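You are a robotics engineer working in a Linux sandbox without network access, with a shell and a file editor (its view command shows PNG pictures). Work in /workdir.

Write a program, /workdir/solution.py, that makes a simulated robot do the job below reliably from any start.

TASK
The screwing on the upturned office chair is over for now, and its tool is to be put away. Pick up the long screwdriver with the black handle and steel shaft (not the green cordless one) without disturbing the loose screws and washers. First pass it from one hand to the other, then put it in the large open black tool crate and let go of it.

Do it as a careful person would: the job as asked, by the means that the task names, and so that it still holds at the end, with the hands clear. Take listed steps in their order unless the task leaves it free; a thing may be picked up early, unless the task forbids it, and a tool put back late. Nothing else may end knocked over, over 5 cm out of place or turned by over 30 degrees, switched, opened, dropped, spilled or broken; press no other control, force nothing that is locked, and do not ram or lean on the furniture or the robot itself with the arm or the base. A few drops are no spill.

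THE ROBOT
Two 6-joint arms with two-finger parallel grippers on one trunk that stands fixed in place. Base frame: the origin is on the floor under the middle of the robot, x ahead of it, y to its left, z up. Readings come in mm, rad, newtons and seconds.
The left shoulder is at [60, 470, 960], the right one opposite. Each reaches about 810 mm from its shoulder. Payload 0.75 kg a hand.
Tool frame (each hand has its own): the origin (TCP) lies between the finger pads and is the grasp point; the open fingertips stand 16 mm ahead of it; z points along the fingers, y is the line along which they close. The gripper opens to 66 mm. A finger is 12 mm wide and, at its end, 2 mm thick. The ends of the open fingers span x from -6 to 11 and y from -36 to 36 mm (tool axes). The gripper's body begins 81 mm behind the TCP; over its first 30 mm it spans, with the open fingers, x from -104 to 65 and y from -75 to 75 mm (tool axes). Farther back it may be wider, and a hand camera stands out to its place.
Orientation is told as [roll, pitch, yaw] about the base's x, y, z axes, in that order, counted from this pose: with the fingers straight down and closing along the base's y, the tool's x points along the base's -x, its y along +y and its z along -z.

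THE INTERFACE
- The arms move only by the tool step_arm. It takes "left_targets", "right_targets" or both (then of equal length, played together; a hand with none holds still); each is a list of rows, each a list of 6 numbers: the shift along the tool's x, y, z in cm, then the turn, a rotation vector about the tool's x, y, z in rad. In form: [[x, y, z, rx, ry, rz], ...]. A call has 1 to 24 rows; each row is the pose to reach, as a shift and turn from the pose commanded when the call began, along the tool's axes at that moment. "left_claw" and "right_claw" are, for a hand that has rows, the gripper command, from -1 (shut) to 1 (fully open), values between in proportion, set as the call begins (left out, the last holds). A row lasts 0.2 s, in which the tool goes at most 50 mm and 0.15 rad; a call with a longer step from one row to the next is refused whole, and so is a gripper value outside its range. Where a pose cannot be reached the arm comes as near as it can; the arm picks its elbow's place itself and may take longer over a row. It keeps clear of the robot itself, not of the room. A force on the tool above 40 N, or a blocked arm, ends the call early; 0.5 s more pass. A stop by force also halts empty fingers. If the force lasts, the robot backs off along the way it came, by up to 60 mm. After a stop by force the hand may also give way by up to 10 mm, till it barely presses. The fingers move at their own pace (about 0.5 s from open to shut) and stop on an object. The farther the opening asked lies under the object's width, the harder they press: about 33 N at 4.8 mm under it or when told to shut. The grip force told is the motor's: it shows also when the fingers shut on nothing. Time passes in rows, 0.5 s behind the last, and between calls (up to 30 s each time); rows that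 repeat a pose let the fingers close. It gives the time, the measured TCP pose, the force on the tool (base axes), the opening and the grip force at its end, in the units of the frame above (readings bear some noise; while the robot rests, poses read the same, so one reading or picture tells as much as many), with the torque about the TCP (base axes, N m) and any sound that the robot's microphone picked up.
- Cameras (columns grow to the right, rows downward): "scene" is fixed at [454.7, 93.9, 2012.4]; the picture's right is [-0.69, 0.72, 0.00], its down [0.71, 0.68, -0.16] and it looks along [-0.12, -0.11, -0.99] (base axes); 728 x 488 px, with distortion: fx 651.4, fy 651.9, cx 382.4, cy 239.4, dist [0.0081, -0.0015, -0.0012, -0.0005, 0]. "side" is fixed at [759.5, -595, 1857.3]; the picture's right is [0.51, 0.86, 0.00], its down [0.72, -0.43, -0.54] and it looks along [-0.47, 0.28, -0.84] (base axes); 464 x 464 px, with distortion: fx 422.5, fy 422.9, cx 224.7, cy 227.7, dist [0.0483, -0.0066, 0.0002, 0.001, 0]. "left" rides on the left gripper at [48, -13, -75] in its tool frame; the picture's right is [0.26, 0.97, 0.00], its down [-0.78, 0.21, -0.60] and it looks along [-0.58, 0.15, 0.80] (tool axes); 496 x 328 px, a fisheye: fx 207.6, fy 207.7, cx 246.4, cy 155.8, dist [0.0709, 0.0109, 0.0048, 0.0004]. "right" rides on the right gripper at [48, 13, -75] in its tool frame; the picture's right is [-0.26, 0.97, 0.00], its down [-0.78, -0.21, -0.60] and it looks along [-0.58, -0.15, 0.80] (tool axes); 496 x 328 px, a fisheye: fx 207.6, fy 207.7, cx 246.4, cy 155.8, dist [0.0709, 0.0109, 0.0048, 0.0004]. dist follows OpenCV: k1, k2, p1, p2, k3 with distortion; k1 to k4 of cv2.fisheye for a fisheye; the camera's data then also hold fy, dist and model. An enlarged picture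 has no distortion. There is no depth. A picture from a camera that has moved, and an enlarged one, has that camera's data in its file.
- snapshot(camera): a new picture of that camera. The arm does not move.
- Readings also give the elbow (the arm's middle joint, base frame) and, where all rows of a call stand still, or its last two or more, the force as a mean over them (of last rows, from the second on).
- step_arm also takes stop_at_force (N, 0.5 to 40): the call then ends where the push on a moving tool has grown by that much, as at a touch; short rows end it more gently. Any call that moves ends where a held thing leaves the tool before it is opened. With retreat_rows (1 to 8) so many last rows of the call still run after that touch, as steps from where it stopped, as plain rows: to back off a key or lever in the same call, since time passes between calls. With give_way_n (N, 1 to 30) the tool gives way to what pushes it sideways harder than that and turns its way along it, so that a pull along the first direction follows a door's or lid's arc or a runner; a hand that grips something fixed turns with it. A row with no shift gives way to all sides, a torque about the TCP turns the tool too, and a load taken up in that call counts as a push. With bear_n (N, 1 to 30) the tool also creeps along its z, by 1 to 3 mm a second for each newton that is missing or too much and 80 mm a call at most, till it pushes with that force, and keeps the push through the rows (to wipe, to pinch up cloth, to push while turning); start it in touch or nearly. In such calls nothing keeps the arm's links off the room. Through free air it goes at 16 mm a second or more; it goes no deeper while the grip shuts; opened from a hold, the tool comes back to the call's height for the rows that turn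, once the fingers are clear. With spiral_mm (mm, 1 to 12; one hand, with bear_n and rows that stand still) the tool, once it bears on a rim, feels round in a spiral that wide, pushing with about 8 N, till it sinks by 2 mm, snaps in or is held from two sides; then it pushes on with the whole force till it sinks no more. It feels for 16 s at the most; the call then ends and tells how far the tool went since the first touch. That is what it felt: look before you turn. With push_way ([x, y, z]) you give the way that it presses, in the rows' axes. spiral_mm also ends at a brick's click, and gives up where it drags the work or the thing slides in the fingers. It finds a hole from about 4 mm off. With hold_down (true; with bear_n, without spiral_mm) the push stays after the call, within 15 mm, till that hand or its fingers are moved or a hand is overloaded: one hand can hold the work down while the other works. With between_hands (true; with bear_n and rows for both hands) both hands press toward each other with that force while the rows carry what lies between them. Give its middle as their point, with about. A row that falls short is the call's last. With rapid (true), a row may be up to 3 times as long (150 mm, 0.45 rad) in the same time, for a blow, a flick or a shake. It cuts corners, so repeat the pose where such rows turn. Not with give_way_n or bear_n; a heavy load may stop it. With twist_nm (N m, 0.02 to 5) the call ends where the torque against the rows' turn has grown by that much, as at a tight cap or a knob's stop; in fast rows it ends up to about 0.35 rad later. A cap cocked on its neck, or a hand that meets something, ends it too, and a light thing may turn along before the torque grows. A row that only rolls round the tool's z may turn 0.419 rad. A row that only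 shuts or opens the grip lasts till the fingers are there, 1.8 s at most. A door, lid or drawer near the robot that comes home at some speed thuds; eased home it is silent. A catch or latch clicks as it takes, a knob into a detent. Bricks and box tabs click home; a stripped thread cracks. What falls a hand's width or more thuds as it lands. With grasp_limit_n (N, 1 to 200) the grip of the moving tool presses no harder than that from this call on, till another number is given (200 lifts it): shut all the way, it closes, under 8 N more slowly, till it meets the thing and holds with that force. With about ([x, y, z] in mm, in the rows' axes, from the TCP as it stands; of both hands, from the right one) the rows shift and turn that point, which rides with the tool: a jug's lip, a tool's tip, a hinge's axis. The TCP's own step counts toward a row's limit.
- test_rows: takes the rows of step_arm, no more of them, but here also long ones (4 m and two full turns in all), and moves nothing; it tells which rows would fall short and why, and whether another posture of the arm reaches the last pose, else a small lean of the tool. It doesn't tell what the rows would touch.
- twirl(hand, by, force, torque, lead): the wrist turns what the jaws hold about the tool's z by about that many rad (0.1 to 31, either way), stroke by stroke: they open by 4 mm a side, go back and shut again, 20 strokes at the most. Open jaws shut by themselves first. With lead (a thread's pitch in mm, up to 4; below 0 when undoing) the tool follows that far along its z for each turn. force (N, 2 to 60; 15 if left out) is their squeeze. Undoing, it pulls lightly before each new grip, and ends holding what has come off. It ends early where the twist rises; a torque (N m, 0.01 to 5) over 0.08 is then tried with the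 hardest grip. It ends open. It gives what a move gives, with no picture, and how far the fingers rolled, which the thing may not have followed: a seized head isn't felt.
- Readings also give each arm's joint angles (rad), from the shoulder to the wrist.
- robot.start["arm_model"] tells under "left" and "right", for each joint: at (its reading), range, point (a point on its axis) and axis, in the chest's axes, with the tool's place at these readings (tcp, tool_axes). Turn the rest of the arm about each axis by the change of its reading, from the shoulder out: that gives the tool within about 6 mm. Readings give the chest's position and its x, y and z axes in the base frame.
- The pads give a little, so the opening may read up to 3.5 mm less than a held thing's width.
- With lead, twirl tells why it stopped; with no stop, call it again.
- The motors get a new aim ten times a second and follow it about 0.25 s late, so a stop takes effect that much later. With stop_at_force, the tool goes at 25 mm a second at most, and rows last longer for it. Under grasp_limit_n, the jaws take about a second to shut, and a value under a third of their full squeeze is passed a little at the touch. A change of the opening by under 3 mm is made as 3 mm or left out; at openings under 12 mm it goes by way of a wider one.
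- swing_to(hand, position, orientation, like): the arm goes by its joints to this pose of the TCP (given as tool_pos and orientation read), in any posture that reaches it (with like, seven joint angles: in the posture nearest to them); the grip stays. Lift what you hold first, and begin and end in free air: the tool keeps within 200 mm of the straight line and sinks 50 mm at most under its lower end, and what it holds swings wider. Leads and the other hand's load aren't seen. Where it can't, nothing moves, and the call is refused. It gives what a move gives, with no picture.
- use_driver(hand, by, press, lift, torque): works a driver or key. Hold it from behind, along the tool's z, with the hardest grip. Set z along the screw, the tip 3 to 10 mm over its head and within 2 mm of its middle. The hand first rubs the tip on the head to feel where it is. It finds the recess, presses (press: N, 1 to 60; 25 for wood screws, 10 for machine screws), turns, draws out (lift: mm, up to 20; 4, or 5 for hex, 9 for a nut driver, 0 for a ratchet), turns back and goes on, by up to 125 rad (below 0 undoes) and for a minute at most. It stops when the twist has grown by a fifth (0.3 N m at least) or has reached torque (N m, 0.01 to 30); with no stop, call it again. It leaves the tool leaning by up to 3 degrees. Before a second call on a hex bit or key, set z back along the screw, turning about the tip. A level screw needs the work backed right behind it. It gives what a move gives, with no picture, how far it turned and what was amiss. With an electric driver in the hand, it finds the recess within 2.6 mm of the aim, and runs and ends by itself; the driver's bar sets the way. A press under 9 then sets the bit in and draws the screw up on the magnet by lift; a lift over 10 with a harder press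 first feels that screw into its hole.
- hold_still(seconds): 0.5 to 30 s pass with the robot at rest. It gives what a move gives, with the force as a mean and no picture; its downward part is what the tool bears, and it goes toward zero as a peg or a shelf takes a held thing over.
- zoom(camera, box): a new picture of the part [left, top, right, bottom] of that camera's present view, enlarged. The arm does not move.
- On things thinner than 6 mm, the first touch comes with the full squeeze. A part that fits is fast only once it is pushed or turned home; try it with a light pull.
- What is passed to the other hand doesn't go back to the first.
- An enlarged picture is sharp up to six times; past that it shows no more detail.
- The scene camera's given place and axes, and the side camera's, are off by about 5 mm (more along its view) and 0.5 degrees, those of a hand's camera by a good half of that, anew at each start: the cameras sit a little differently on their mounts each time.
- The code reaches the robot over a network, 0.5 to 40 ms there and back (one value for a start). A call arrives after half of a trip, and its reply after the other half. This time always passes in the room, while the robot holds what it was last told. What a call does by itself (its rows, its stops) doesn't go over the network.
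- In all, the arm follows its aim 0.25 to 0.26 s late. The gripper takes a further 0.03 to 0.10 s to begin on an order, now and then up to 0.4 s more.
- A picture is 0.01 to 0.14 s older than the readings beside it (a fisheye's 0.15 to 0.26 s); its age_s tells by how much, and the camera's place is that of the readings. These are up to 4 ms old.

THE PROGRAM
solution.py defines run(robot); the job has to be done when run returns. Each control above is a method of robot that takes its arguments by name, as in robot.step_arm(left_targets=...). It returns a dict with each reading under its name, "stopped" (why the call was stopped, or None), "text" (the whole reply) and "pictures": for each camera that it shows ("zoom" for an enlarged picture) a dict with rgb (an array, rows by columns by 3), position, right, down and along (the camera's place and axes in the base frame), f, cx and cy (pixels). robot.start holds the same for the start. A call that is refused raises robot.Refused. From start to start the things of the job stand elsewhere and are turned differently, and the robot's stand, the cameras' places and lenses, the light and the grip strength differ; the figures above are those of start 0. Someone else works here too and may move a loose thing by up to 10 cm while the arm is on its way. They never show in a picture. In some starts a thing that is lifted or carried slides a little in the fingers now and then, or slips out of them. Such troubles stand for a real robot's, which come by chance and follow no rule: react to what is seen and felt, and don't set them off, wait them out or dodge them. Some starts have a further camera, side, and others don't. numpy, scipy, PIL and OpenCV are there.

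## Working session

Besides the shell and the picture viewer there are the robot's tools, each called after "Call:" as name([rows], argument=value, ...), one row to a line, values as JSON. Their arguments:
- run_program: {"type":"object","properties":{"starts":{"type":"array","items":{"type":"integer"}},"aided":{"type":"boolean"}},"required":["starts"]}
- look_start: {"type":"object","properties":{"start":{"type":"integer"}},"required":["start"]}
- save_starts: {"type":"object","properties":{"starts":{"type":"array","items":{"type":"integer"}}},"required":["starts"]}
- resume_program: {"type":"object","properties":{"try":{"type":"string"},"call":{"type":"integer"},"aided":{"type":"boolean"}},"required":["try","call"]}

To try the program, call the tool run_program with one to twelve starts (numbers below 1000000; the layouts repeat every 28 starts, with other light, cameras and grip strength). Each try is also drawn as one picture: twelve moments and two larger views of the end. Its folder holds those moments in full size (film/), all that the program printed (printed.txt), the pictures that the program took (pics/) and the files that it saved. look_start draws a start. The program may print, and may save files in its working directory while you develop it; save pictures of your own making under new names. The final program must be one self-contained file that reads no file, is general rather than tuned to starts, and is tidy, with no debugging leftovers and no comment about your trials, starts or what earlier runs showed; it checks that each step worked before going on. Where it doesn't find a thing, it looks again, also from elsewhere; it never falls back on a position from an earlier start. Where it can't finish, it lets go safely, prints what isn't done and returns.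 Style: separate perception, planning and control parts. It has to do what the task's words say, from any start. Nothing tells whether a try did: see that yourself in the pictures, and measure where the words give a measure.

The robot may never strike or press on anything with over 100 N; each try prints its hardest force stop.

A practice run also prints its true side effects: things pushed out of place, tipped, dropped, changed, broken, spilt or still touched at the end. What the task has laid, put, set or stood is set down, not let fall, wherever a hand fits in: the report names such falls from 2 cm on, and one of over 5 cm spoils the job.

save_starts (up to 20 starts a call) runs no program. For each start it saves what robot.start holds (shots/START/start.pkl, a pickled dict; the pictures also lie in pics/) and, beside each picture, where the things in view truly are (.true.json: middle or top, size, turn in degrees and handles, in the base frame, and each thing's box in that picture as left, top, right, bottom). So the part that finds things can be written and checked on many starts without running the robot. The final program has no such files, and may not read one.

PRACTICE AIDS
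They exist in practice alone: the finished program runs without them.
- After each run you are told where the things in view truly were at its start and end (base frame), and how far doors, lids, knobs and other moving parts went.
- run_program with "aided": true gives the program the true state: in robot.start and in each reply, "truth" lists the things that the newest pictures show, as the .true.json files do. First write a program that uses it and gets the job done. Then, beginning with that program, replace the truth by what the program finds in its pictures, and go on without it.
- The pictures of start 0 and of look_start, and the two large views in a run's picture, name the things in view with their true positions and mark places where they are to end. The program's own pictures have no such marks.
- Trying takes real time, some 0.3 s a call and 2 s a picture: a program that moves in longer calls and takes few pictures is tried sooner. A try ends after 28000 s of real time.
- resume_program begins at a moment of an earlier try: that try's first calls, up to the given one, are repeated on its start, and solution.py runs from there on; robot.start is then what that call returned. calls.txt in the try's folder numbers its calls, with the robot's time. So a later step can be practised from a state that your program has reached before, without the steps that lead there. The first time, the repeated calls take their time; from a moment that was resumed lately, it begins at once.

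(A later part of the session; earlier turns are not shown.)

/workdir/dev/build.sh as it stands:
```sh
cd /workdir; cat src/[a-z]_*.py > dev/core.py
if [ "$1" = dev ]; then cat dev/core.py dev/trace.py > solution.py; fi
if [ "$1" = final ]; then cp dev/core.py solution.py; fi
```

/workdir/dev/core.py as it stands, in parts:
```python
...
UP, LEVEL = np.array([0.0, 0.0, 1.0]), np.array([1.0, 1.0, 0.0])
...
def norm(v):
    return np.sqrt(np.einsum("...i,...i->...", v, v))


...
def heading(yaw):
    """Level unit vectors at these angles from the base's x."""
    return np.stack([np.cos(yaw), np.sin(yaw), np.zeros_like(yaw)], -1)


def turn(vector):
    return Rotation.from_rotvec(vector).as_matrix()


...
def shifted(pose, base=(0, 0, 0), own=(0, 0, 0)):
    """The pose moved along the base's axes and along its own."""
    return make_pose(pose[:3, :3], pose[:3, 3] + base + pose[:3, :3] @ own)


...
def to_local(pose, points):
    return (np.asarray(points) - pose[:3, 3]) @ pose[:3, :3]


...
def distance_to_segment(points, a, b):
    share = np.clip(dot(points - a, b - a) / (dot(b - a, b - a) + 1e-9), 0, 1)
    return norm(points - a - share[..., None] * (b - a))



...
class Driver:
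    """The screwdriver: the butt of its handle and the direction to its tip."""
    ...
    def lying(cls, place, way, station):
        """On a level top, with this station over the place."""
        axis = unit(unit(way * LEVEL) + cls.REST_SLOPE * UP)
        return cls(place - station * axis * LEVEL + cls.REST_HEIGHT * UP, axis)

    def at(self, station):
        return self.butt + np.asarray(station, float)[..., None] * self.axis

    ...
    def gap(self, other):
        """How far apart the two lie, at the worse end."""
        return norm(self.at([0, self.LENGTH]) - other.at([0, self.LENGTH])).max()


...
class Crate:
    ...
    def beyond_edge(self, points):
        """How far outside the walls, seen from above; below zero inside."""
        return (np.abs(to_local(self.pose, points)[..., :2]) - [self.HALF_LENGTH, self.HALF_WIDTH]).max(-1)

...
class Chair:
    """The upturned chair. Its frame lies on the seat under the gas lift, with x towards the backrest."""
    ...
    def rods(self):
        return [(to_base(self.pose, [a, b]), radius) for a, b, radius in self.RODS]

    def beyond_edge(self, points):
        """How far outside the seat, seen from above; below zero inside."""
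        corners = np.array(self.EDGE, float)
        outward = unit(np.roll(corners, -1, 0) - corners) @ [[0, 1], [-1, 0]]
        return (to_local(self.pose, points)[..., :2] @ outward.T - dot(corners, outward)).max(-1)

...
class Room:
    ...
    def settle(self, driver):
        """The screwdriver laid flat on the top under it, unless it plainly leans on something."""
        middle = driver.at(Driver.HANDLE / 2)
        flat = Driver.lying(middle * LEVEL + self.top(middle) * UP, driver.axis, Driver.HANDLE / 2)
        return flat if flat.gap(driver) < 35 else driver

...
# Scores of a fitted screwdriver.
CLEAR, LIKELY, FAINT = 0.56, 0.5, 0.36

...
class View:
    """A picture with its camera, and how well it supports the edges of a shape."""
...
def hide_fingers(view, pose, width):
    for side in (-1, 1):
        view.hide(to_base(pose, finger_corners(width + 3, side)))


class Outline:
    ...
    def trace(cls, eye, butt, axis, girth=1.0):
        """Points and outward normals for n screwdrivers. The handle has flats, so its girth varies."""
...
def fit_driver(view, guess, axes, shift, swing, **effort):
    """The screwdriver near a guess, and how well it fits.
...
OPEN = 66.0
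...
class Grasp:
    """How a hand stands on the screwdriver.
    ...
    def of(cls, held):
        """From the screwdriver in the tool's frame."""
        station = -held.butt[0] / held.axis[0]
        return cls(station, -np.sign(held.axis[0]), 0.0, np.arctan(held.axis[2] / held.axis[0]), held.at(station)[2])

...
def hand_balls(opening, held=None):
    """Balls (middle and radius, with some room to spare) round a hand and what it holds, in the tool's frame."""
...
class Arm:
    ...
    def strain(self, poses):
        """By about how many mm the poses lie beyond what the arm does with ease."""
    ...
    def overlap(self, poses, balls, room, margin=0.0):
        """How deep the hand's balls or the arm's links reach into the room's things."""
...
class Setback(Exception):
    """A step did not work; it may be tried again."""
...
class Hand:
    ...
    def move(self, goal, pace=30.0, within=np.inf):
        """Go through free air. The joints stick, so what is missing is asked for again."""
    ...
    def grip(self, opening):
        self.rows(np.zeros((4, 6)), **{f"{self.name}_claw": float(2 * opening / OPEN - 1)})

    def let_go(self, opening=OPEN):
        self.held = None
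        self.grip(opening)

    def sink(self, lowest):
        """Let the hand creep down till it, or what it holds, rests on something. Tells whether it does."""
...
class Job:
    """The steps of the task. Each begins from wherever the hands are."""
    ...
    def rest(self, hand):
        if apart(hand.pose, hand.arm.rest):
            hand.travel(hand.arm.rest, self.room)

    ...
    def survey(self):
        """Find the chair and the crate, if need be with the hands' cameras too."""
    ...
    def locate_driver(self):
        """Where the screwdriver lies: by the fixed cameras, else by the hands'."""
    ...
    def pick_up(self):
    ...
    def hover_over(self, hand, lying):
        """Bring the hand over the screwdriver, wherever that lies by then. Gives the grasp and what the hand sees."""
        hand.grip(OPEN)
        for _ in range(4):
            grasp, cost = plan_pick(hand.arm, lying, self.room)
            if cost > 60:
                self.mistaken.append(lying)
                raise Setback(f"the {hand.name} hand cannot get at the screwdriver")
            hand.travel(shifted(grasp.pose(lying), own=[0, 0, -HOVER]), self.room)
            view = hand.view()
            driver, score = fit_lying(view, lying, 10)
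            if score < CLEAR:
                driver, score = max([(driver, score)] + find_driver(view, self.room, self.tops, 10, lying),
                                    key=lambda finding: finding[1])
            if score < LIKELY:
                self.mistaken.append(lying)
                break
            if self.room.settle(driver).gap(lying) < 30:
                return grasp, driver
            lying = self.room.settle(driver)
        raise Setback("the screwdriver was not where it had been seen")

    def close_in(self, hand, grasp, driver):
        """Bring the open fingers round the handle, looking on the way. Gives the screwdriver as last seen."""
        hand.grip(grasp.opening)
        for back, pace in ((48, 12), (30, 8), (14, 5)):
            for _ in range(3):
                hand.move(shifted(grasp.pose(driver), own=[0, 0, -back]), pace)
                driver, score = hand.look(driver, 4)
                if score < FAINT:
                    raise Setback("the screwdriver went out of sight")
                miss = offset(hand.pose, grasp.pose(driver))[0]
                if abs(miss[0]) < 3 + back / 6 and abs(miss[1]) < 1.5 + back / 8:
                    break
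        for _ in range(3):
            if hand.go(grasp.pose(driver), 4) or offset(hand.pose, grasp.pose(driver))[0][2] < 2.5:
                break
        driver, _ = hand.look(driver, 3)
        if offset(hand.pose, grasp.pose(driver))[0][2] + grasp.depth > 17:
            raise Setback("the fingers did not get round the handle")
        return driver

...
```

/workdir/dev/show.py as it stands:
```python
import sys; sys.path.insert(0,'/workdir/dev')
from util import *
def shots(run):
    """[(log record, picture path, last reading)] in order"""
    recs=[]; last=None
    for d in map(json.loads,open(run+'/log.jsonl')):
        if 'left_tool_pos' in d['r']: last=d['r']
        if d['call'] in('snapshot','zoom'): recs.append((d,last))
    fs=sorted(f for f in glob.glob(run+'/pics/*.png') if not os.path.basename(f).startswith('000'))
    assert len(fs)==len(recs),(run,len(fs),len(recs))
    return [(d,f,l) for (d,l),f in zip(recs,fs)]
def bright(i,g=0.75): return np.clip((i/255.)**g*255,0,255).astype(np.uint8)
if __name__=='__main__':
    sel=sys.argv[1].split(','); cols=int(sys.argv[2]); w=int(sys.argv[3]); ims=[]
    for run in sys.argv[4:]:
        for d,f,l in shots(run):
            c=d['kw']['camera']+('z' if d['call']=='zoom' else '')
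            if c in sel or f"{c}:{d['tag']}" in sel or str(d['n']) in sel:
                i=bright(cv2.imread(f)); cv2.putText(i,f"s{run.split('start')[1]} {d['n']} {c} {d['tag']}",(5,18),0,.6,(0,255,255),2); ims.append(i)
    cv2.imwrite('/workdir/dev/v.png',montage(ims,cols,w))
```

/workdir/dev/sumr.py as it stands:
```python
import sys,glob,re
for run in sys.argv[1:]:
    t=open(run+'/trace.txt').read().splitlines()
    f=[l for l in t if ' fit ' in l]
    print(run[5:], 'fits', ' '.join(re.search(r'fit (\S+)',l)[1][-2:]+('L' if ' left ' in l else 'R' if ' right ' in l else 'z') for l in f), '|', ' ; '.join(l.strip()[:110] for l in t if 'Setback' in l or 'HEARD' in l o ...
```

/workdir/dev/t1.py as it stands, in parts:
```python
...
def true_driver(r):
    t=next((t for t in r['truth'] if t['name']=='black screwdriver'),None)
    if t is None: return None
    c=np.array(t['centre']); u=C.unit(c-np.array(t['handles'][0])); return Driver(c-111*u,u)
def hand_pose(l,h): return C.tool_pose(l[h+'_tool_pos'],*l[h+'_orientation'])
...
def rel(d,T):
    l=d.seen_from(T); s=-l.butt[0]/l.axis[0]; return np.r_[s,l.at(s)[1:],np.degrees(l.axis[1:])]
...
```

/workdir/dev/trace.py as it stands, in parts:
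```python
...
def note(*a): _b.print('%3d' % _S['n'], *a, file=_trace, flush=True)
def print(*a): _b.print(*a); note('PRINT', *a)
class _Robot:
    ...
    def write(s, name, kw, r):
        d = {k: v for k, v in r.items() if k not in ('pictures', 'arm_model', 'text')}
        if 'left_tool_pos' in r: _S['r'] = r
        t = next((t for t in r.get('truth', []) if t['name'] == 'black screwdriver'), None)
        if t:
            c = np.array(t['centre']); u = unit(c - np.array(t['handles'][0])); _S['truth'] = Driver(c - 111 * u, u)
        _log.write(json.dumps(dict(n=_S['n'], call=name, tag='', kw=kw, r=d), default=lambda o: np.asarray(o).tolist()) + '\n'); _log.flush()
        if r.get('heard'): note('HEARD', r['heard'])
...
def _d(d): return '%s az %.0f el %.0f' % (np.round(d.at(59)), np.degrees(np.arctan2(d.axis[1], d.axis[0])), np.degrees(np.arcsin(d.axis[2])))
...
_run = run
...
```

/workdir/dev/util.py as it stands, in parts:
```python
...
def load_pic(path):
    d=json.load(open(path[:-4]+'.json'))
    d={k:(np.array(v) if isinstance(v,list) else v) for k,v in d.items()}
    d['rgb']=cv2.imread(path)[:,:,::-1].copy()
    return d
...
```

View /workdir/runs/010_start26/film.png

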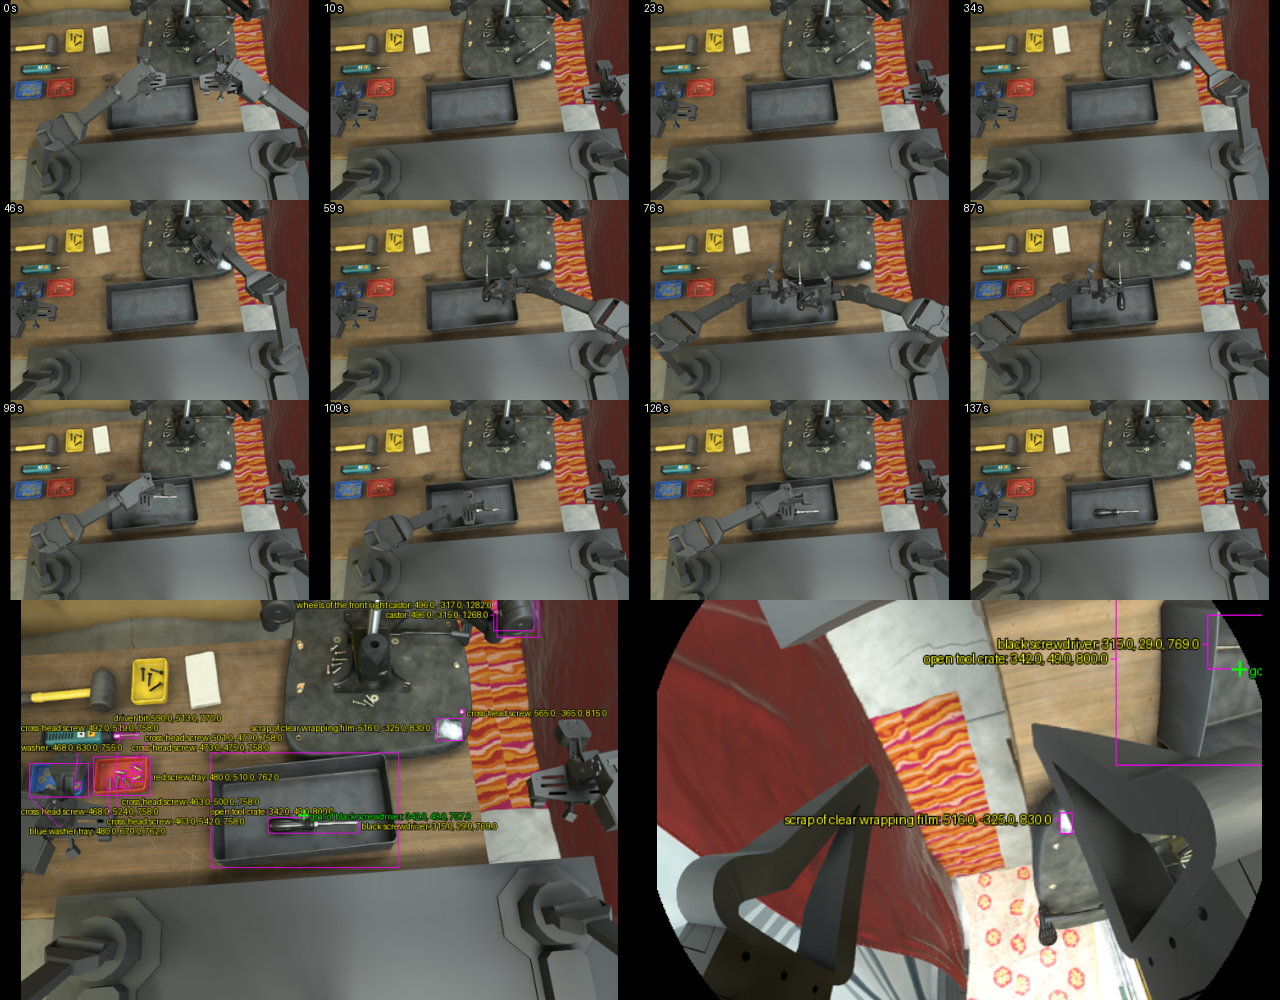

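Call:
run_program(starts=[101,212,323,434,545,656,767,878,989,1100])

```text
start 101: the program ran to its end; ended at 135 s after 65 calls; force stops 0; side effects: none; picture: runs/011_start101/film.png
truly, at the start (base frame, mm): black screwdriver middle [693.0, -370.0, 838.0], turned -147.0 degrees; open tool crate middle [416.0, 34.0, 800.0], turned -91.0 degrees; castor middle [647.0, -54.0, 1269.0], turned -90.0 degrees; wheels of the front left castor middle [647.0, -56.0, 1282.0], turned to -0.0 degrees (shut 0.0, open 360.0)
truly, at the end (base frame, mm): black screwdriver middle [417.0, 47.0, 767.0], turned 2.0 degrees; open tool crate middle [416.0, 34.0, 800.0], turned -91.0 degrees; cross-head screw middle [563.0, 442.0, 758.0], turned -114.0 degrees; cross-head screw middle [563.0, 400.0, 758.0], turned -82.0 degrees; cross-head screw middle [568.0, 424.0, 758.0], turned -126.0 degrees; scrap of clear wrapping film middle [616.0, -425.0, 830.0], its own corners [[596.0, -388.0, 825.0], [586.0, -457.0, 825.0], [635.0, -459.0, 825.0], [644.0, -401.0, 825.0]], 87% lying open; cross-head screw middle [574.0, 374.0, 758.0], turned 174.0 degrees; red screw tray middle [580.0, 410.0, 762.0], turned -90.0 degrees; washer middle [568.0, 529.0, 755.0], turned -90.0 degrees; washer middle [563.0, 556.0, 755.0], turned -90.0 degrees; cross-head screw middle [592.0, 418.0, 758.0], turned 140.0 degrees; washer middle [558.0, 577.0, 755.0], turned -90.0 degrees; cross-head screw middle [601.0, 377.0, 758.0], turned -54.0 degrees; castor middle [596.0, -415.0, 1268.0], turned -90.0 degrees; washer middle [592.0, 528.0, 755.0], turned -90.0 degrees; washer middle [585.0, 551.0, 755.0], turned -90.0 degrees
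truly, parts that move: wheels of the front left castor turns from 0 (shut) to 360 (open) degrees: -0 at the start, -0 to -0 on the way, -0 at the end; wheels of the front right castor turns from 0 (shut) to 360 (open) degrees: -0 at the start, -0 to -0 on the way, -0 at the end; tilt tension knob turns from 0 (shut) to 1080 (open) degrees: 360 at the start, 360 to 360 on the way, 360 at the end; tilt housing turns from 0 (shut) to 14 (open) degrees: -0 at the start, -0 to -0 on the way, -0 at the end; front left plate thread slides from 0 (shut) to 0 (open) mm: -0 at the start, -0 to -0 on the way, -0 at the end; right bench drawer slides from 0 (shut) to 330 (open) mm: 0 at the start, 0 to 0 on the way, 0 at the end
Done: the screwdriver was passed to the other hand and lies in the crate.

start 212: the simulator could not run this start; take another

start 323: the simulator could not run this start; take another

start 434: the program ran to its end; ended at 133 s after 63 calls; force stops 0; side effects: none; picture: runs/011_start434/film.png
truly, at the start (base frame, mm): black screwdriver middle [693.0, -320.0, 838.0], turned -147.0 degrees; open tool crate middle [321.0, 29.0, 800.0], turned -91.0 degrees; castor middle [647.0, -4.0, 1269.0], turned -90.0 degrees; wheels of the front left castor middle [647.0, -6.0, 1282.0], turned to -0.0 degrees (shut 0.0, open 360.0)
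truly, at the end (base frame, mm): black screwdriver middle [317.0, 34.0, 767.0], turned -178.0 degrees; open tool crate middle [321.0, 29.0, 800.0], turned -91.0 degrees; cross-head screw middle [563.0, 450.0, 758.0], turned -82.0 degrees; cross-head screw middle [563.0, 492.0, 758.0], turned -114.0 degrees; cross-head screw middle [568.0, 474.0, 758.0], turned -126.0 degrees; cross-head screw middle [573.0, 425.0, 758.0], turned 174.0 degrees; scrap of clear wrapping film middle [616.0, -375.0, 830.0], its own corners [[596.0, -338.0, 825.0], [586.0, -406.0, 825.0], [635.0, -409.0, 825.0], [644.0, -350.0, 825.0]], 87% lying open; red screw tray middle [580.0, 460.0, 762.0], turned -90.0 degrees; front right castor socket middle [596.0, -349.0, 1230.0], turned to 0.0 degrees (shut 0.0, open 360.0); cross-head screw middle [592.0, 469.0, 758.0], turned 140.0 degrees; washer middle [568.0, 580.0, 755.0], turned -90.0 degrees; cross-head screw middle [601.0, 427.0, 758.0], turned -54.0 degrees; washer middle [563.0, 606.0, 755.0], turned -90.0 degrees; washer middle [558.0, 627.0, 755.0], turned -90.0 degrees; castor middle [596.0, -365.0, 1268.0], turned -90.0 degrees; wheels of the front right castor middle [596.0, -367.0, 1282.0], turned to -0.0 degrees (shut 0.0, open 360.0)
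truly, parts that move: wheels of the front left castor turns from 0 (shut) to 360 (open) degrees: -0 at the start, -0 to -0 on the way, 0 at the end; wheels of the front right castor turns from 0 (shut) to 360 (open) degrees: -0 at the start, -0 to -0 on the way, -0 at the end; left bench drawer slides from 0 (shut) to 330 (open) mm: 0 at the start, 0 to 0 on the way, 0 at the end; front right castor socket turns from 0 (shut) to 360 (open) degrees: 0 at the start, 0 to 0 on the way, 0 at the end; tilt tension knob turns from 0 (shut) to 1080 (open) degrees: 360 at the start, 360 to 360 on the way, 360 at the end; front right plate thread slides from 0 (shut) to 0 (open) mm: -0 at the start, -0 to -0 on the way, -0 at the end; tilt housing turns from 0 (shut) to 14 (open) degrees: -0 at the start, -0 to -0 on the way, -0 at the end; front left plate thread slides from 0 (shut) to 0 (open) mm: -0 at the start, -0 to -0 on the way, -0 at the end
Done: the screwdriver was passed to the other hand and lies in the crate.

start 545: the program ran to its end; ended at 158 s after 72 calls; force stops 0; side effects: none; picture: runs/011_start545/film.png
truly, at the start (base frame, mm): black screwdriver middle [693.0, -320.0, 838.0], turned -147.0 degrees; open tool crate middle [337.0, 209.0, 800.0], turned 90.0 degrees; castor middle [647.0, -4.0, 1269.0], turned -90.0 degrees; wheels of the front left castor middle [647.0, -6.0, 1282.0], turned to -0.0 degrees (shut 0.0, open 360.0)
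truly, at the end (base frame, mm): black screwdriver middle [319.0, 201.0, 769.0], turned 2.0 degrees; open tool crate middle [336.0, 209.0, 800.0], turned 90.0 degrees; cross-head screw middle [563.0, 450.0, 758.0], turned -82.0 degrees; cross-head screw middle [563.0, 492.0, 758.0], turned -114.0 degrees; cross-head screw middle [568.0, 474.0, 758.0], turned -126.0 degrees; cross-head screw middle [573.0, 425.0, 758.0], turned 174.0 degrees; scrap of clear wrapping film middle [616.0, -375.0, 830.0], its own corners [[596.0, -338.0, 825.0], [586.0, -406.0, 825.0], [635.0, -409.0, 825.0], [644.0, -350.0, 825.0]], 87% lying open; red screw tray middle [580.0, 460.0, 762.0], turned -90.0 degrees; cross-head screw middle [592.0, 469.0, 758.0], turned 140.0 degrees; washer middle [568.0, 580.0, 755.0], turned -90.0 degrees; cross-head screw middle [601.0, 427.0, 758.0], turned -54.0 degrees; washer middle [563.0, 606.0, 755.0], turned -90.0 degrees; washer middle [558.0, 627.0, 755.0], turned -90.0 degrees; castor middle [596.0, -365.0, 1268.0], turned -90.0 degrees; washer middle [592.0, 578.0, 755.0], turned -90.0 degrees; wheels of the front right castor middle [596.0, -367.0, 1282.0], turned to -0.0 degrees (shut 0.0, open 360.0)
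truly, parts that move: wheels of the front left castor turns from 0 (shut) to 360 (open) degrees: -0 at the start, -0 to -0 on the way, -0 at the end; wheels of the front right castor turns from 0 (shut) to 360 (open) degrees: -0 at the start, -0 to -0 on the way, -0 at the end; left bench drawer slides from 0 (shut) to 330 (open) mm: 0 at the start, 0 to 0 on the way, 0 at the end; tilt tension knob turns from 0 (shut) to 1080 (open) degrees: 360 at the start, 360 to 360 on the way, 360 at the end; front right plate thread slides from 0 (shut) to 0 (open) mm: -0 at the start, -0 to -0 on the way, -0 at the end; tilt housing turns from 0 (shut) to 14 (open) degrees: -0 at the start, -0 to -0 on the way, -0 at the end; front left plate thread slides from 0 (shut) to 0 (open) mm: -0 at the start, -0 to -0 on the way, -0 at the end; right bench drawer slides from 0 (shut) to 330 (open) mm: 0 at the start, 0 to 0 on the way, 0 at the end
Done: the screwdriver was passed to the other hand and lies in the crate.

start 656: the program ran to its end; ended at 133 s after 63 calls; force stops 0; side effects: none; picture: runs/011_start656/film.png
truly, at the start (base frame, mm): black screwdriver middle [693.0, -370.0, 838.0], turned -147.0 degrees; open tool crate middle [370.0, 76.0, 800.0], turned -84.0 degrees; castor middle [647.0, -54.0, 1269.0], turned -90.0 degrees; wheels of the front left castor middle [647.0, -56.0, 1282.0], turned to -0.0 degrees (shut 0.0, open 360.0)
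truly, at the end (base frame, mm): black screwdriver middle [373.0, 74.0, 767.0], turned 11.0 degrees; open tool crate middle [370.0, 76.0, 800.0], turned -84.0 degrees; cross-head screw middle [563.0, 442.0, 758.0], turned -114.0 degrees; cross-head screw middle [563.0, 400.0, 758.0], turned -82.0 degrees; cross-head screw middle [568.0, 424.0, 758.0], turned -126.0 degrees; scrap of clear wrapping film middle [616.0, -425.0, 830.0], its own corners [[596.0, -388.0, 825.0], [586.0, -457.0, 825.0], [635.0, -459.0, 825.0], [644.0, -401.0, 825.0]], 87% lying open; cross-head screw middle [574.0, 374.0, 758.0], turned 174.0 degrees; red screw tray middle [580.0, 410.0, 762.0], turned -90.0 degrees; washer middle [568.0, 529.0, 755.0], turned -90.0 degrees; washer middle [563.0, 556.0, 755.0], turned -90.0 degrees; cross-head screw middle [592.0, 418.0, 758.0], turned 140.0 degrees; washer middle [558.0, 577.0, 755.0], turned -90.0 degrees; cross-head screw middle [601.0, 377.0, 758.0], turned -54.0 degrees; washer middle [592.0, 528.0, 755.0], turned -90.0 degrees; washer middle [585.0, 551.0, 755.0], turned -90.0 degrees; castor middle [596.0, -415.0, 1268.0], turned -90.0 degrees
truly, parts that move: wheels of the front left castor turns from 0 (shut) to 360 (open) degrees: -0 at the start, -0 to -0 on the way, -0 at the end; wheels of the front right castor turns from 0 (shut) to 360 (open) degrees: -0 at the start, -0 to -0 on the way, -0 at the end; tilt tension knob turns from 0 (shut) to 1080 (open) degrees: 360 at the start, 360 to 360 on the way, 360 at the end; tilt housing turns from 0 (shut) to 14 (open) degrees: -0 at the start, -0 to -0 on the way, -0 at the end; front left plate thread slides from 0 (shut) to 0 (open) mm: -0 at the start, -0 to -0 on the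 way, -0 at the end; front right plate thread slides from 0 (shut) to 0 (open) mm: -0 at the start, -0 to -0 on the way, -0 at the end; right bench drawer slides from 0 (shut) to 330 (open) mm: 0 at the start, 0 to 0 on the way, 0 at the end; left bench drawer slides from 0 (shut) to 330 (open) mm: 0 at the start, 0 to 0 on the way, 0 at the end
Done: the screwdriver was passed to the other hand and lies in the crate.

start 767: the program ran to its end; ended at 136 s after 63 calls; force stops 0; side effects: none; picture: runs/011_start767/film.png
truly, at the start (base frame, mm): black screwdriver middle [643.0, -320.0, 838.0], turned -147.0 degrees; open tool crate middle [334.0, 99.0, 800.0], turned 79.0 degrees; scrap of clear wrapping film middle [566.0, -375.0, 830.0], its own corners [[546.0, -338.0, 825.0], [536.0, -407.0, 825.0], [585.0, -409.0, 825.0], [594.0, -351.0, 825.0]], 87% lying open; castor middle [546.0, -365.0, 1269.0], turned -90.0 degrees; wheels of the front right castor middle [546.0, -367.0, 1282.0], turned to -0.0 degrees (shut 0.0, open 360.0); cross-head screw middle [654.0, -181.0, 829.0], turned -62.0 degrees; cross-head screw middle [665.0, -187.0, 829.0], turned -78.0 degrees; long cross-head screw middle [656.0, -158.0, 829.0], turned -37.0 degrees; washer middle [669.0, -199.0, 826.0], turned -90.0 degrees; tilt tension knob middle [740.0, -197.0, 911.0], turned to 360.0 degrees (shut 0.0, open 1080.0); castor middle [597.0, -4.0, 1269.0], turned -90.0 degrees; wheels of the front left castor middle [597.0, -6.0, 1282.0], turned to -0.0 degrees (shut 0.0, open 360.0); gas lift middle [820.0, -203.0, 992.0], turned -90.0 degrees; tilt housing middle [782.0, -203.0, 856.0], turned to -0.0 degrees (shut 0.0, open 14.0); gas lift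 sleeve middle [820.0, -203.0, 1136.0], turned to 0.0 degrees (shut 0.0, open 360.0); cross-head screw middle [754.0, -108.0, 829.0], turned 18.0 degrees
truly, at the end (base frame, mm): black screwdriver middle [326.0, 112.0, 769.0], turned 173.0 degrees; open tool crate middle [334.0, 99.0, 800.0], turned 79.0 degrees; cross-head screw middle [513.0, 450.0, 758.0], turned -82.0 degrees; cross-head screw middle [513.0, 492.0, 758.0], turned -114.0 degrees; scrap of clear wrapping film middle [566.0, -375.0, 830.0], its own corners [[546.0, -338.0, 825.0], [536.0, -407.0, 825.0], [585.0, -409.0, 825.0], [594.0, -351.0, 825.0]], 87% lying open; cross-head screw middle [518.0, 474.0, 758.0], turned -126.0 degrees; cross-head screw middle [524.0, 424.0, 758.0], turned 174.0 degrees; front right castor socket middle [546.0, -349.0, 1230.0], turned to 0.0 degrees (shut 0.0, open 360.0); red screw tray middle [530.0, 460.0, 762.0], turned -90.0 degrees; cross-head screw middle [542.0, 468.0, 758.0], turned 140.0 degrees; cross-head screw middle [551.0, 427.0, 758.0], turned -54.0 degrees; washer middle [518.0, 579.0, 755.0], turned -90.0 degrees; castor middle [546.0, -365.0, 1268.0], turned -90.0 degrees; wheels of the front right castor middle [546.0, -367.0, 1282.0], turned to -0.0 degrees (shut 0.0, open 360.0); washer middle [513.0, 606.0, 755.0], turned -90.0 degrees; washer middle [508.0, 627.0, 755.0], turned -90.0 degrees
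truly, parts that move: wheels of the front right castor turns from 0 (shut) to 360 (open) degrees: -0 at the start, -0 to -0 on the way, -0 at the end; tilt tension knob turns from 0 (shut) to 1080 (open) degrees: 360 at the start, 360 to 360 on the way, 360 at the end; wheels of the front left castor turns from 0 (shut) to 360 (open) degrees: -0 at the start, -0 to -0 on the way, -0 at the end; tilt housing turns from 0 (shut) to 14 (open) degrees: -0 at the start, -0 to -0 on the way, -0 at the end; gas lift sleeve turns from 0 (shut) to 360 (open) degrees: 0 at the start, 0 to 0 on the way, 0 at the end; front right castor socket turns from 0 (shut) to 360 (open) degrees: 0 at the start, 0 to 0 on the way, 0 at the end; front right plate thread slides from 0 (shut) to 0 (open) mm: -0 at the start, -0 to -0 on the way, -0 at the end; front left plate thread slides from 0 (shut) to 0 (open) mm: -0 at the start, -0 to -0 on the way, -0 at the end
Done: the screwdriver was passed to the other hand and lies in the crate.

start 878: the program ran to its end; ended at 130 s after 62 calls; force stops 0; side effects: none; picture: runs/011_start878/film.png
truly, at the start (base frame, mm): black screwdriver middle [693.0, -320.0, 838.0], turned -147.0 degrees; open tool crate middle [362.0, 129.0, 800.0], turned -77.0 degrees; castor middle [647.0, -4.0, 1269.0], turned -90.0 degrees; wheels of the front left castor middle [647.0, -6.0, 1282.0], turned to -0.0 degrees (shut 0.0, open 360.0)
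truly, at the end (base frame, mm): black screwdriver middle [371.0, 130.0, 769.0], turned 17.0 degrees; open tool crate middle [362.0, 129.0, 800.0], turned -77.0 degrees; cross-head screw middle [563.0, 450.0, 758.0], turned -82.0 degrees; cross-head screw middle [563.0, 492.0, 758.0], turned -114.0 degrees; cross-head screw middle [568.0, 474.0, 758.0], turned -126.0 degrees; cross-head screw middle [574.0, 424.0, 758.0], turned 174.0 degrees; scrap of clear wrapping film middle [616.0, -375.0, 830.0], its own corners [[596.0, -338.0, 825.0], [586.0, -407.0, 825.0], [635.0, -409.0, 825.0], [644.0, -351.0, 825.0]], 87% lying open; red screw tray middle [580.0, 460.0, 762.0], turned -90.0 degrees; cross-head screw middle [592.0, 468.0, 758.0], turned 140.0 degrees; cross-head screw middle [601.0, 427.0, 758.0], turned -54.0 degrees; washer middle [568.0, 579.0, 755.0], turned -90.0 degrees; castor middle [596.0, -365.0, 1268.0], turned -90.0 degrees; wheels of the front right castor middle [596.0, -367.0, 1282.0], turned to -0.0 degrees (shut 0.0, open 360.0); washer middle [592.0, 578.0, 755.0], turned -90.0 degrees; left bench drawer middle [435.0, 546.0, 623.0], slid to 0.0 (shut 0.0, open 330.0); blue washer tray middle [580.0, 620.0, 762.0], turned -90.0 degrees
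truly, parts that move: wheels of the front left castor turns from 0 (shut) to 360 (open) degrees: -0 at the start, -0 to -0 on the way, -0 at the end; wheels of the front right castor turns from 0 (shut) to 360 (open) degrees: -0 at the start, -0 to -0 on the way, -0 at the end; left bench drawer slides from 0 (shut) to 330 (open) mm: 0 at the start, 0 to 0 on the way, 0 at the end; tilt tension knob turns from 0 (shut) to 1080 (open) degrees: 360 at the start, 360 to 360 on the way, 360 at the end; front right plate thread slides from 0 (shut) to 0 (open) mm: -0 at the start, -0 to -0 on the way, -0 at the end; tilt housing turns from 0 (shut) to 14 (open) degrees: -0 at the start, -0 to -0 on the way, -0 at the end; front left plate thread slides from 0 (shut) to 0 (open) mm: -0 at the start, -0 to -0 on the way, -0 at the end; right bench drawer slides from 0 (shut) to 330 (open) mm: 0 at the start, 0 to 0 on the way, 0 at the end
Done: the screwdriver was passed to the other hand and lies in the crate.

start 989: the program ran to its end; ended at 140 s after 67 calls; force stops 0; side effects: none; picture: runs/011_start989/film.png
truly, at the start (base frame, mm): black screwdriver middle [693.0, -270.0, 838.0], turned -147.0 degrees; open tool crate middle [372.0, 256.0, 800.0], turned 95.0 degrees; castor middle [647.0, 46.0, 1269.0], turned -90.0 degrees; wheels of the front left castor middle [647.0, 44.0, 1282.0], turned to -0.0 degrees (shut 0.0, open 360.0); cross-head screw middle [574.0, 474.0, 758.0], turned 174.0 degrees
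truly, at the end (base frame, mm): black screwdriver middle [378.0, 271.0, 769.0], turned 11.0 degrees; open tool crate middle [372.0, 256.0, 800.0], turned 95.0 degrees; cross-head screw middle [563.0, 500.0, 758.0], turned -82.0 degrees; cross-head screw middle [574.0, 474.0, 758.0], turned 174.0 degrees; cross-head screw middle [568.0, 524.0, 758.0], turned -126.0 degrees; cross-head screw middle [563.0, 542.0, 758.0], turned -114.0 degrees; scrap of clear wrapping film middle [616.0, -325.0, 830.0], its own corners [[596.0, -288.0, 825.0], [586.0, -357.0, 825.0], [635.0, -359.0, 825.0], [644.0, -301.0, 825.0]], 87% lying open; red screw tray middle [580.0, 510.0, 762.0], turned -90.0 degrees; cross-head screw middle [592.0, 518.0, 758.0], turned 140.0 degrees; cross-head screw middle [601.0, 477.0, 758.0], turned -54.0 degrees; washer middle [568.0, 629.0, 755.0], turned -90.0 degrees; castor middle [596.0, -315.0, 1268.0], turned -90.0 degrees; wheels of the front right castor middle [596.0, -317.0, 1282.0], turned to -0.0 degrees (shut 0.0, open 360.0); cross-head screw middle [665.0, -365.0, 815.0], turned -90.0 degrees; washer middle [563.0, 656.0, 755.0], turned -90.0 degrees
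truly, parts that move: wheels of the front left castor turns from 0 (shut) to 360 (open) degrees: -0 at the start, -0 to -0 on the way, -0 at the end; wheels of the front right castor turns from 0 (shut) to 360 (open) degrees: -0 at the start, -0 to -0 on the way, -0 at the end; front right plate thread slides from 0 (shut) to 0 (open) mm: -0 at the start, -0 to -0 on the way, -0 at the end; tilt tension knob turns from 0 (shut) to 1080 (open) degrees: 360 at the start, 360 to 360 on the way, 360 at the end; tilt housing turns from 0 (shut) to 14 (open) degrees: -0 at the start, -0 to -0 on the way, -0 at the end; front left plate thread slides from 0 (shut) to 0 (open) mm: -0 at the start, -0 to -0 on the way, -0 at the end; height lever turns from 0 (shut) to 25 (open) degrees: -0 at the start, -0 to -0 on the way, -0 at the end; gas lift sleeve turns from 0 (shut) to 360 (open) degrees: 0 at the start, 0 to 0 on the way, 0 at the end
Done: the screwdriver was passed to the other hand and lies in the crate.

start 1100: the program ran to its end; ended at 140 s after 67 calls; force stops 0; side effects: none; picture: runs/011_start1100/film.png
truly, at the start (base frame, mm): black screwdriver middle [593.0, -320.0, 838.0], turned -147.0 degrees; open tool crate middle [346.0, 60.0, 800.0], turned 92.0 degrees; castor middle [496.0, -365.0, 1269.0], turned -90.0 degrees; wheels of the front right castor middle [496.0, -367.0, 1282.0], turned to -0.0 degrees (shut 0.0, open 360.0); scrap of clear wrapping film middle [516.0, -375.0, 830.0], its own corners [[496.0, -338.0, 825.0], [486.0, -407.0, 825.0], [535.0, -409.0, 825.0], [544.0, -351.0, 825.0]], 87% lying open; cross-head screw middle [565.0, -415.0, 815.0], turned -90.0 degrees; castor middle [547.0,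 -4.0, 1269.0], turned -90.0 degrees; wheels of the front left castor middle [547.0, -6.0, 1282.0], turned to -0.0 degrees (shut 0.0, open 360.0); cross-head screw middle [699.0, -424.0, 815.0], turned -90.0 degrees; washer middle [619.0, -199.0, 826.0], turned -90.0 degrees; tilt tension knob middle [690.0, -197.0, 911.0], turned to 360.0 degrees (shut 0.0, open 1080.0); cross-head screw middle [604.0, -181.0, 829.0], turned -62.0 degrees; cross-head screw middle [615.0, -187.0, 829.0], turned -78.0 degrees; cross-head screw middle [658.0, -10.0, 815.0], turned -90.0 degrees; long cross-head screw middle [606.0, -158.0, 829.0], turned -37.0 degrees; height lever middle [774.0, -415.0, 870.0], turned to -0.0 degrees (shut 0.0, open 25.0)
truly, at the end (base frame, mm): black screwdriver middle [350.0, 41.0, 767.0], turned -4.0 degrees; open tool crate middle [346.0, 60.0, 800.0], turned 92.0 degrees; scrap of clear wrapping film middle [516.0, -375.0, 830.0], its own corners [[496.0, -338.0, 825.0], [486.0, -407.0, 825.0], [535.0, -409.0, 825.0], [544.0, -351.0, 825.0]], 87% lying open; cross-head screw middle [463.0, 450.0, 758.0], turned -82.0 degrees; cross-head screw middle [463.0, 492.0, 758.0], turned -114.0 degrees; cross-head screw middle [468.0, 474.0, 758.0], turned -126.0 degrees; cross-head screw middle [474.0, 424.0, 758.0], turned 174.0 degrees; front right castor socket middle [496.0, -349.0, 1230.0], turned to 0.0 degrees (shut 0.0, open 360.0); red screw tray middle [480.0, 460.0, 762.0], turned -90.0 degrees; cross-head screw middle [492.0, 468.0, 758.0], turned 140.0 degrees; cross-head screw middle [501.0, 427.0, 758.0], turned -54.0 degrees; cross-head screw middle [565.0, -415.0, 815.0], turned -90.0 degrees; castor middle [496.0, -365.0, 1268.0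], turned -90.0 degrees; wheels of the front right castor middle [496.0, -367.0, 1282.0], turned to -0.0 degrees (shut 0.0, open 360.0); washer middle [492.0, 578.0, 755.0], turned -90.0 degrees; washer middle [458.0, 627.0, 755.0], turned -90.0 degrees
truly, parts that move: wheels of the front right castor turns from 0 (shut) to 360 (open) degrees: -0 at the start, -0 to -0 on the way, -0 at the end; wheels of the front left castor turns from 0 (shut) to 360 (open) degrees: -0 at the start, -0 to -0 on the way, -0 at the end; tilt tension knob turns from 0 (shut) to 1080 (open) degrees: 360 at the start, 360 to 360 on the way, 360 at the end; height lever turns from 0 (shut) to 25 (open) degrees: -0 at the start, -0 to -0 on the way, -0 at the end; front right castor socket turns from 0 (shut) to 360 (open) degrees: -0 at the start, -0 to -0 on the way, 0 at the end; front right plate thread slides from 0 (shut) to 0 (open) mm: -0 at the start, -0 to -0 on the way, -0 at the end; tilt housing turns from 0 (shut) to 14 (open) degrees: -0 at the start, -0 to -0 on the way, -0 at the end; front left plate thread slides from 0 (shut) to 0 (open) mm: -0 at the start, -0 to -0 on the way, -0 at the end
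Done: the screwdriver was passed to the other hand and lies in the crate.
```

```bash
cd /workdir && ls -d runs/011_*; python dev/sumr.py runs/011_*; for r in runs/011_*; do echo $r $(ls $r/pics | grep -c side) $(grep -h "Chair\|Crate\|wire" $r/trace.txt | awk '{print $2 $3}' | tr '\n' ' '); done; free -m; df -h /workdir | tail -1; du -sh runs
```

```text
runs/011_start101
runs/011_start1100
runs/011_start434
runs/011_start545
runs/011_start656
runs/011_start767
runs/011_start878
runs/011_start989
011_start101 fits 73z 80R 78R 70R 68R 60R 74R 66R 56L 51L 51L 49L 53L 48L 74L 81L | 
011_start1100 fits 76z 69R 64R 62R 57R 56R 67R 61R 50L 58L 62L 71R 62L 76L 82L | 
011_start434 fits 80z 76R 73R 73R 69R 63R 74R 66R 50L 51L 59L 67L 61L 48L 76L | 
011_start545 fits 74z 77R 73R 71R 70R 67R 64R 78R 59R 60L 53L 54L 56L 66L 60L 60L 86L | 
011_start656 fits 78z 74R 75R 71R 66R 71R 63R 74R 65R 58L 61L 62L 58L 56L 59L 75L | 
011_start767 fits 80z 71R 71R 67R 62R 56R 73R 63R 51L 55L 57L 58R 55L 60L 78L | 
011_start878 fits 83z 78R 77R 72R 69R 64R 74R 62R 54L 57L 68L 62R 55L 73L 79L | 
011_start989 fits 81z 69R 70R 69R 67R 64R 72R 64R 54L 53L 57L 57L 61R 56L 69L 75L | 
runs/011_start101 8 Chair0.66 Crate0.96 Crate0.82 Crate0.77 wire0.28
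runs/011_start1100 8 Chair0.65 Crate0.87 Crate0.60 Crate0.73 wire0.31
runs/011_start434 8 Chair0.70 Crate1.05 Crate0.79 Crate0.72 wire0.30
runs/011_start545 8 Chair0.72 Crate1.00 Crate0.76 Crate0.82 wire0.33
runs/011_start656 8 Chair0.67 Crate1.04 Crate0.85 Crate0.91 wire0.32
runs/011_start767 8 Chair0.70 Crate0.97 Crate0.78 Crate0.73 wire0.31
runs/011_start878 8 Chair0.75 Crate1.06 Crate0.91 Crate0.98 wire0.30
runs/011_start989 8 Chair0.76 Crate0.96 Crate0.83 Crate0.83 wire0.28
               total        used        free      shared  buff/cache   available
Mem:            3984         345        3358          13         505        3638
Swap:              0           0           0
/dev/vda        252G  2.2G   79G   3% /
630M	runs
```

```bash
cd /workdir && cat > dev/t14.py <<'EOF'
# scores of fits when the guess is wrong by 30-100 mm (close views)
from t1 import *
rng=np.random.default_rng(0); R={}
for run in sorted(glob.glob('runs/0[01][09]_start*')):
    for d,f,l in shots(run):
        h=d['kw']['camera']
        if h!='right' or d['call']!='snapshot' or l['right_width']<50: continue
        g=true_driver(d['r']); T=hand_pose(l,h)
        if g is None: continue
        z=rel(g,T)[2]
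        if z>95: continue
        v=View(load_pic(f)); C.hide_fingers(v,T,l[h+'_width'])
        for k in range(2):
            a=rng.uniform(0,6.28); sh=rng.uniform(25,100)*C.heading(a); 
            w=Driver(g.butt+sh,C.turn(rng.normal()*.2*C.UP)@g.axis)
            e,sc=C.fit_driver(v,w,T[:3,:3],[4]*3,[1+4/3]*3,seeds=1500,climbers=48)
            if e.gap(g)>20: R.setdefault(int(z//25),[]).append(sc)
for k in sorted(R): print(k*25,len(R[k]),np.round(np.percentile(R[k],[50,90,100]),2).tolist())
EOF
export OMP_NUM_THREADS=1; time python dev/t14.py
```

```text
-25 2 [0.04, 0.06, 0.07]
0 48 [0.1, 0.21, 0.48]
25 42 [0.09, 0.29, 0.58]
50 21 [0.1, 0.21, 0.36]
75 27 [0.15, 0.33, 0.49]
real	0m26.904s
user	0m25.704s
sys	0m1.293s
```

```bash
cd /workdir && cat > dev/faults.py <<'EOF'


# ---- development only: made-up troubles ----
_rng = None; _F = dict(kind=None, armed=False)
def _true_things(robot):
    out = {}
    for cam in ('scene', 'side', 'right'):
        for t in robot.snapshot(camera=cam).get('truth', []):
            out[(t['name'], tuple(np.round(np.array(t['centre']) / 5)))] = t
    return list(out.values())
def _drop(robot, hand, kw):
    rows = kw[hand + '_targets']; k = max(1, int(len(rows) * _rng.uniform(0.25, 0.9)))
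    robot.step_arm(**{hand + '_targets': rows[:k]})
    r = robot.step_arm(**{hand + '_targets': [[0] * 6] * 2, hand + '_claw': 0.6})
    note('FAULT drop at', r[hand + '_tool_pos'])
    r = dict(robot.step_arm(**{hand + '_targets': [[0] * 6] * 3, hand + '_claw': -1})); r['stopped'] = 'the held thing left the tool'
    robot.snapshot(camera='scene'); robot.snapshot(camera='side'); note('FAULT now', _d(_S['truth']))
    return r
def _slide(robot, hand, kw):
    robot.step_arm(**{hand + '_targets': [[0] * 6] * 3, hand + '_claw': -1, 'grasp_limit_n': _F['n']})
    r = robot.step_arm(**kw)
    r2 = robot.step_arm(**{hand + '_targets': [[0] * 6] * 3, hand + '_claw': -1, 'grasp_limit_n': 200})
    note('FAULT slide', r[hand + '_width'], r[hand + '_grasp_force'], _d(_S['truth']))
    return r2
class _Faulty:
    def __init__(s, robot, job): s.r = robot; s.job = job; s.start = robot.start; s.Refused = robot.Refused
    def __getattr__(s, name): return getattr(s.r, name)
    def step_arm(s, **kw):
        h = s.job.holder
        if h and _F['kind'] in ('drop', 'slide') and h.name == _F['hand'] and h.name + '_targets' in kw and 'bear_n' not in kw and np.abs(kw[h.name + '_targets']).max() > 4:
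            _F['count'] -= 1
            if _F['count'] == 0:
                return (_drop if _F['kind'] == 'drop' else _slide)(s.r, h.name, kw)
        return s.r.step_arm(**kw)
def _relocate(robot):
    job = Job(robot); job.survey(); old = job.room.settle(job.locate_driver()); job.pick_up(); hand = job.holder
    things = [np.array(t['centre']) for t in _true_things(robot) if t['name'] != 'black screwdriver' and 820 < t['centre'][2] < 835]
    for _ in range(5000):
        new = Driver.lying(old.at(111) * LEVEL + 825 * UP + _rng.uniform(50, 100) * heading(_rng.uniform(0, 6.28)), turn(_rng.uniform(-.5, .5) * UP) @ old.axis, 111)
        P = new.at(np.linspace(0, 222, 12))
        pose = Grasp.of(hand.held).pose(new)
        if (job.room.chair.beyond_edge(P).max() < -15 and min(norm(P - t).min() for t in things) > 45 and hand.arm.overlap(shifted(pose, 5 * UP)[None], hand_balls(50), job.room)[0] < 2
                and min((distance_to_segment(P, *e) - r).min() for e, r in job.room.chair.rods()) > 20 and hand.arm.strain(pose[None])[0] < 10
                and not any(cv2.pointPolygonTest(np.array(Chair.PLATE, np.float32), tuple(map(float, p[:2])), True) > -15 for p in to_local(job.room.chair.pose, P))): break
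    hand.move(shifted(pose, 70 * UP), within=8); hand.move(shifted(pose, 25 * UP), 10, within=10); hand.sink(800); hand.let_go(56)
    hand.move(shifted(pose, 90 * UP), 10, within=25); hand.grip(OPEN); job.rest(hand)
    robot.snapshot(camera='scene'); note('FAULT relocated', _d(old), '->', _d(_S['truth']))
    robot.start = dict(job.rig.readings, pictures=robot.start['pictures'])
    return old
def run(robot):
    global _rng
    robot = _Robot(robot); seed = int(abs(sum(robot.start['right_tool_pos']) + sum(robot.start['left_wrist_force'])) * 10) + int(robot.start['pictures']['scene']['f'] * 10)
    _rng = np.random.default_rng(seed); _F.update(FAULTS[_rng.integers(len(FAULTS))]); print('FAULT', _F)
    old = _relocate(robot) if _F['kind'] == 'move' else None
    init = Job.__init__
    def new_init(job, r):
        init(job, _Faulty(r, job))
        if _F.get('noside'): job.rig.fixed = ['scene']
        if old is not None:
            locate = job.locate_driver
            def stale():
                job.locate_driver = locate
                return old
            job.locate_driver = stale
    Job.__init__ = new_init
    _run(robot)
EOF
cat >> dev/build.sh <<'EOF'
if [ "$1" = faults ]; then cat dev/core.py dev/trace.py dev/faults.py > solution.py; echo "FAULTS = $2" >> solution.py; fi
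EOF
python - <<'EOF'
def sub(path, old, new):
    s=open(path).read(); assert s.count(old)==1,(path,old,s.count(old)); open(path,'w').write(s.replace(old,new))
sub('src/g_control.py','''                if score < FAINT:
                    raise Setback("the screwdriver went out of sight")''','''                if score < LIKELY:
                    raise Setback("the screwdriver went out of sight")''')
sub('src/c_view.py','0.56, 0.5, 0.36','0.56, 0.48, 0.36')
EOF
sed -i "s/if 'Setback' in l or/if 'FAULT' in l or 'Setback' in l or/" dev/sumr.py
sh dev/build.sh faults "[dict(kind='drop',hand='right',count=c) for c in (1,2,3,3,2)]+[dict(kind='drop',hand='left',count=c) for c in (1,2,3)]"
```

```text
(no output)
```

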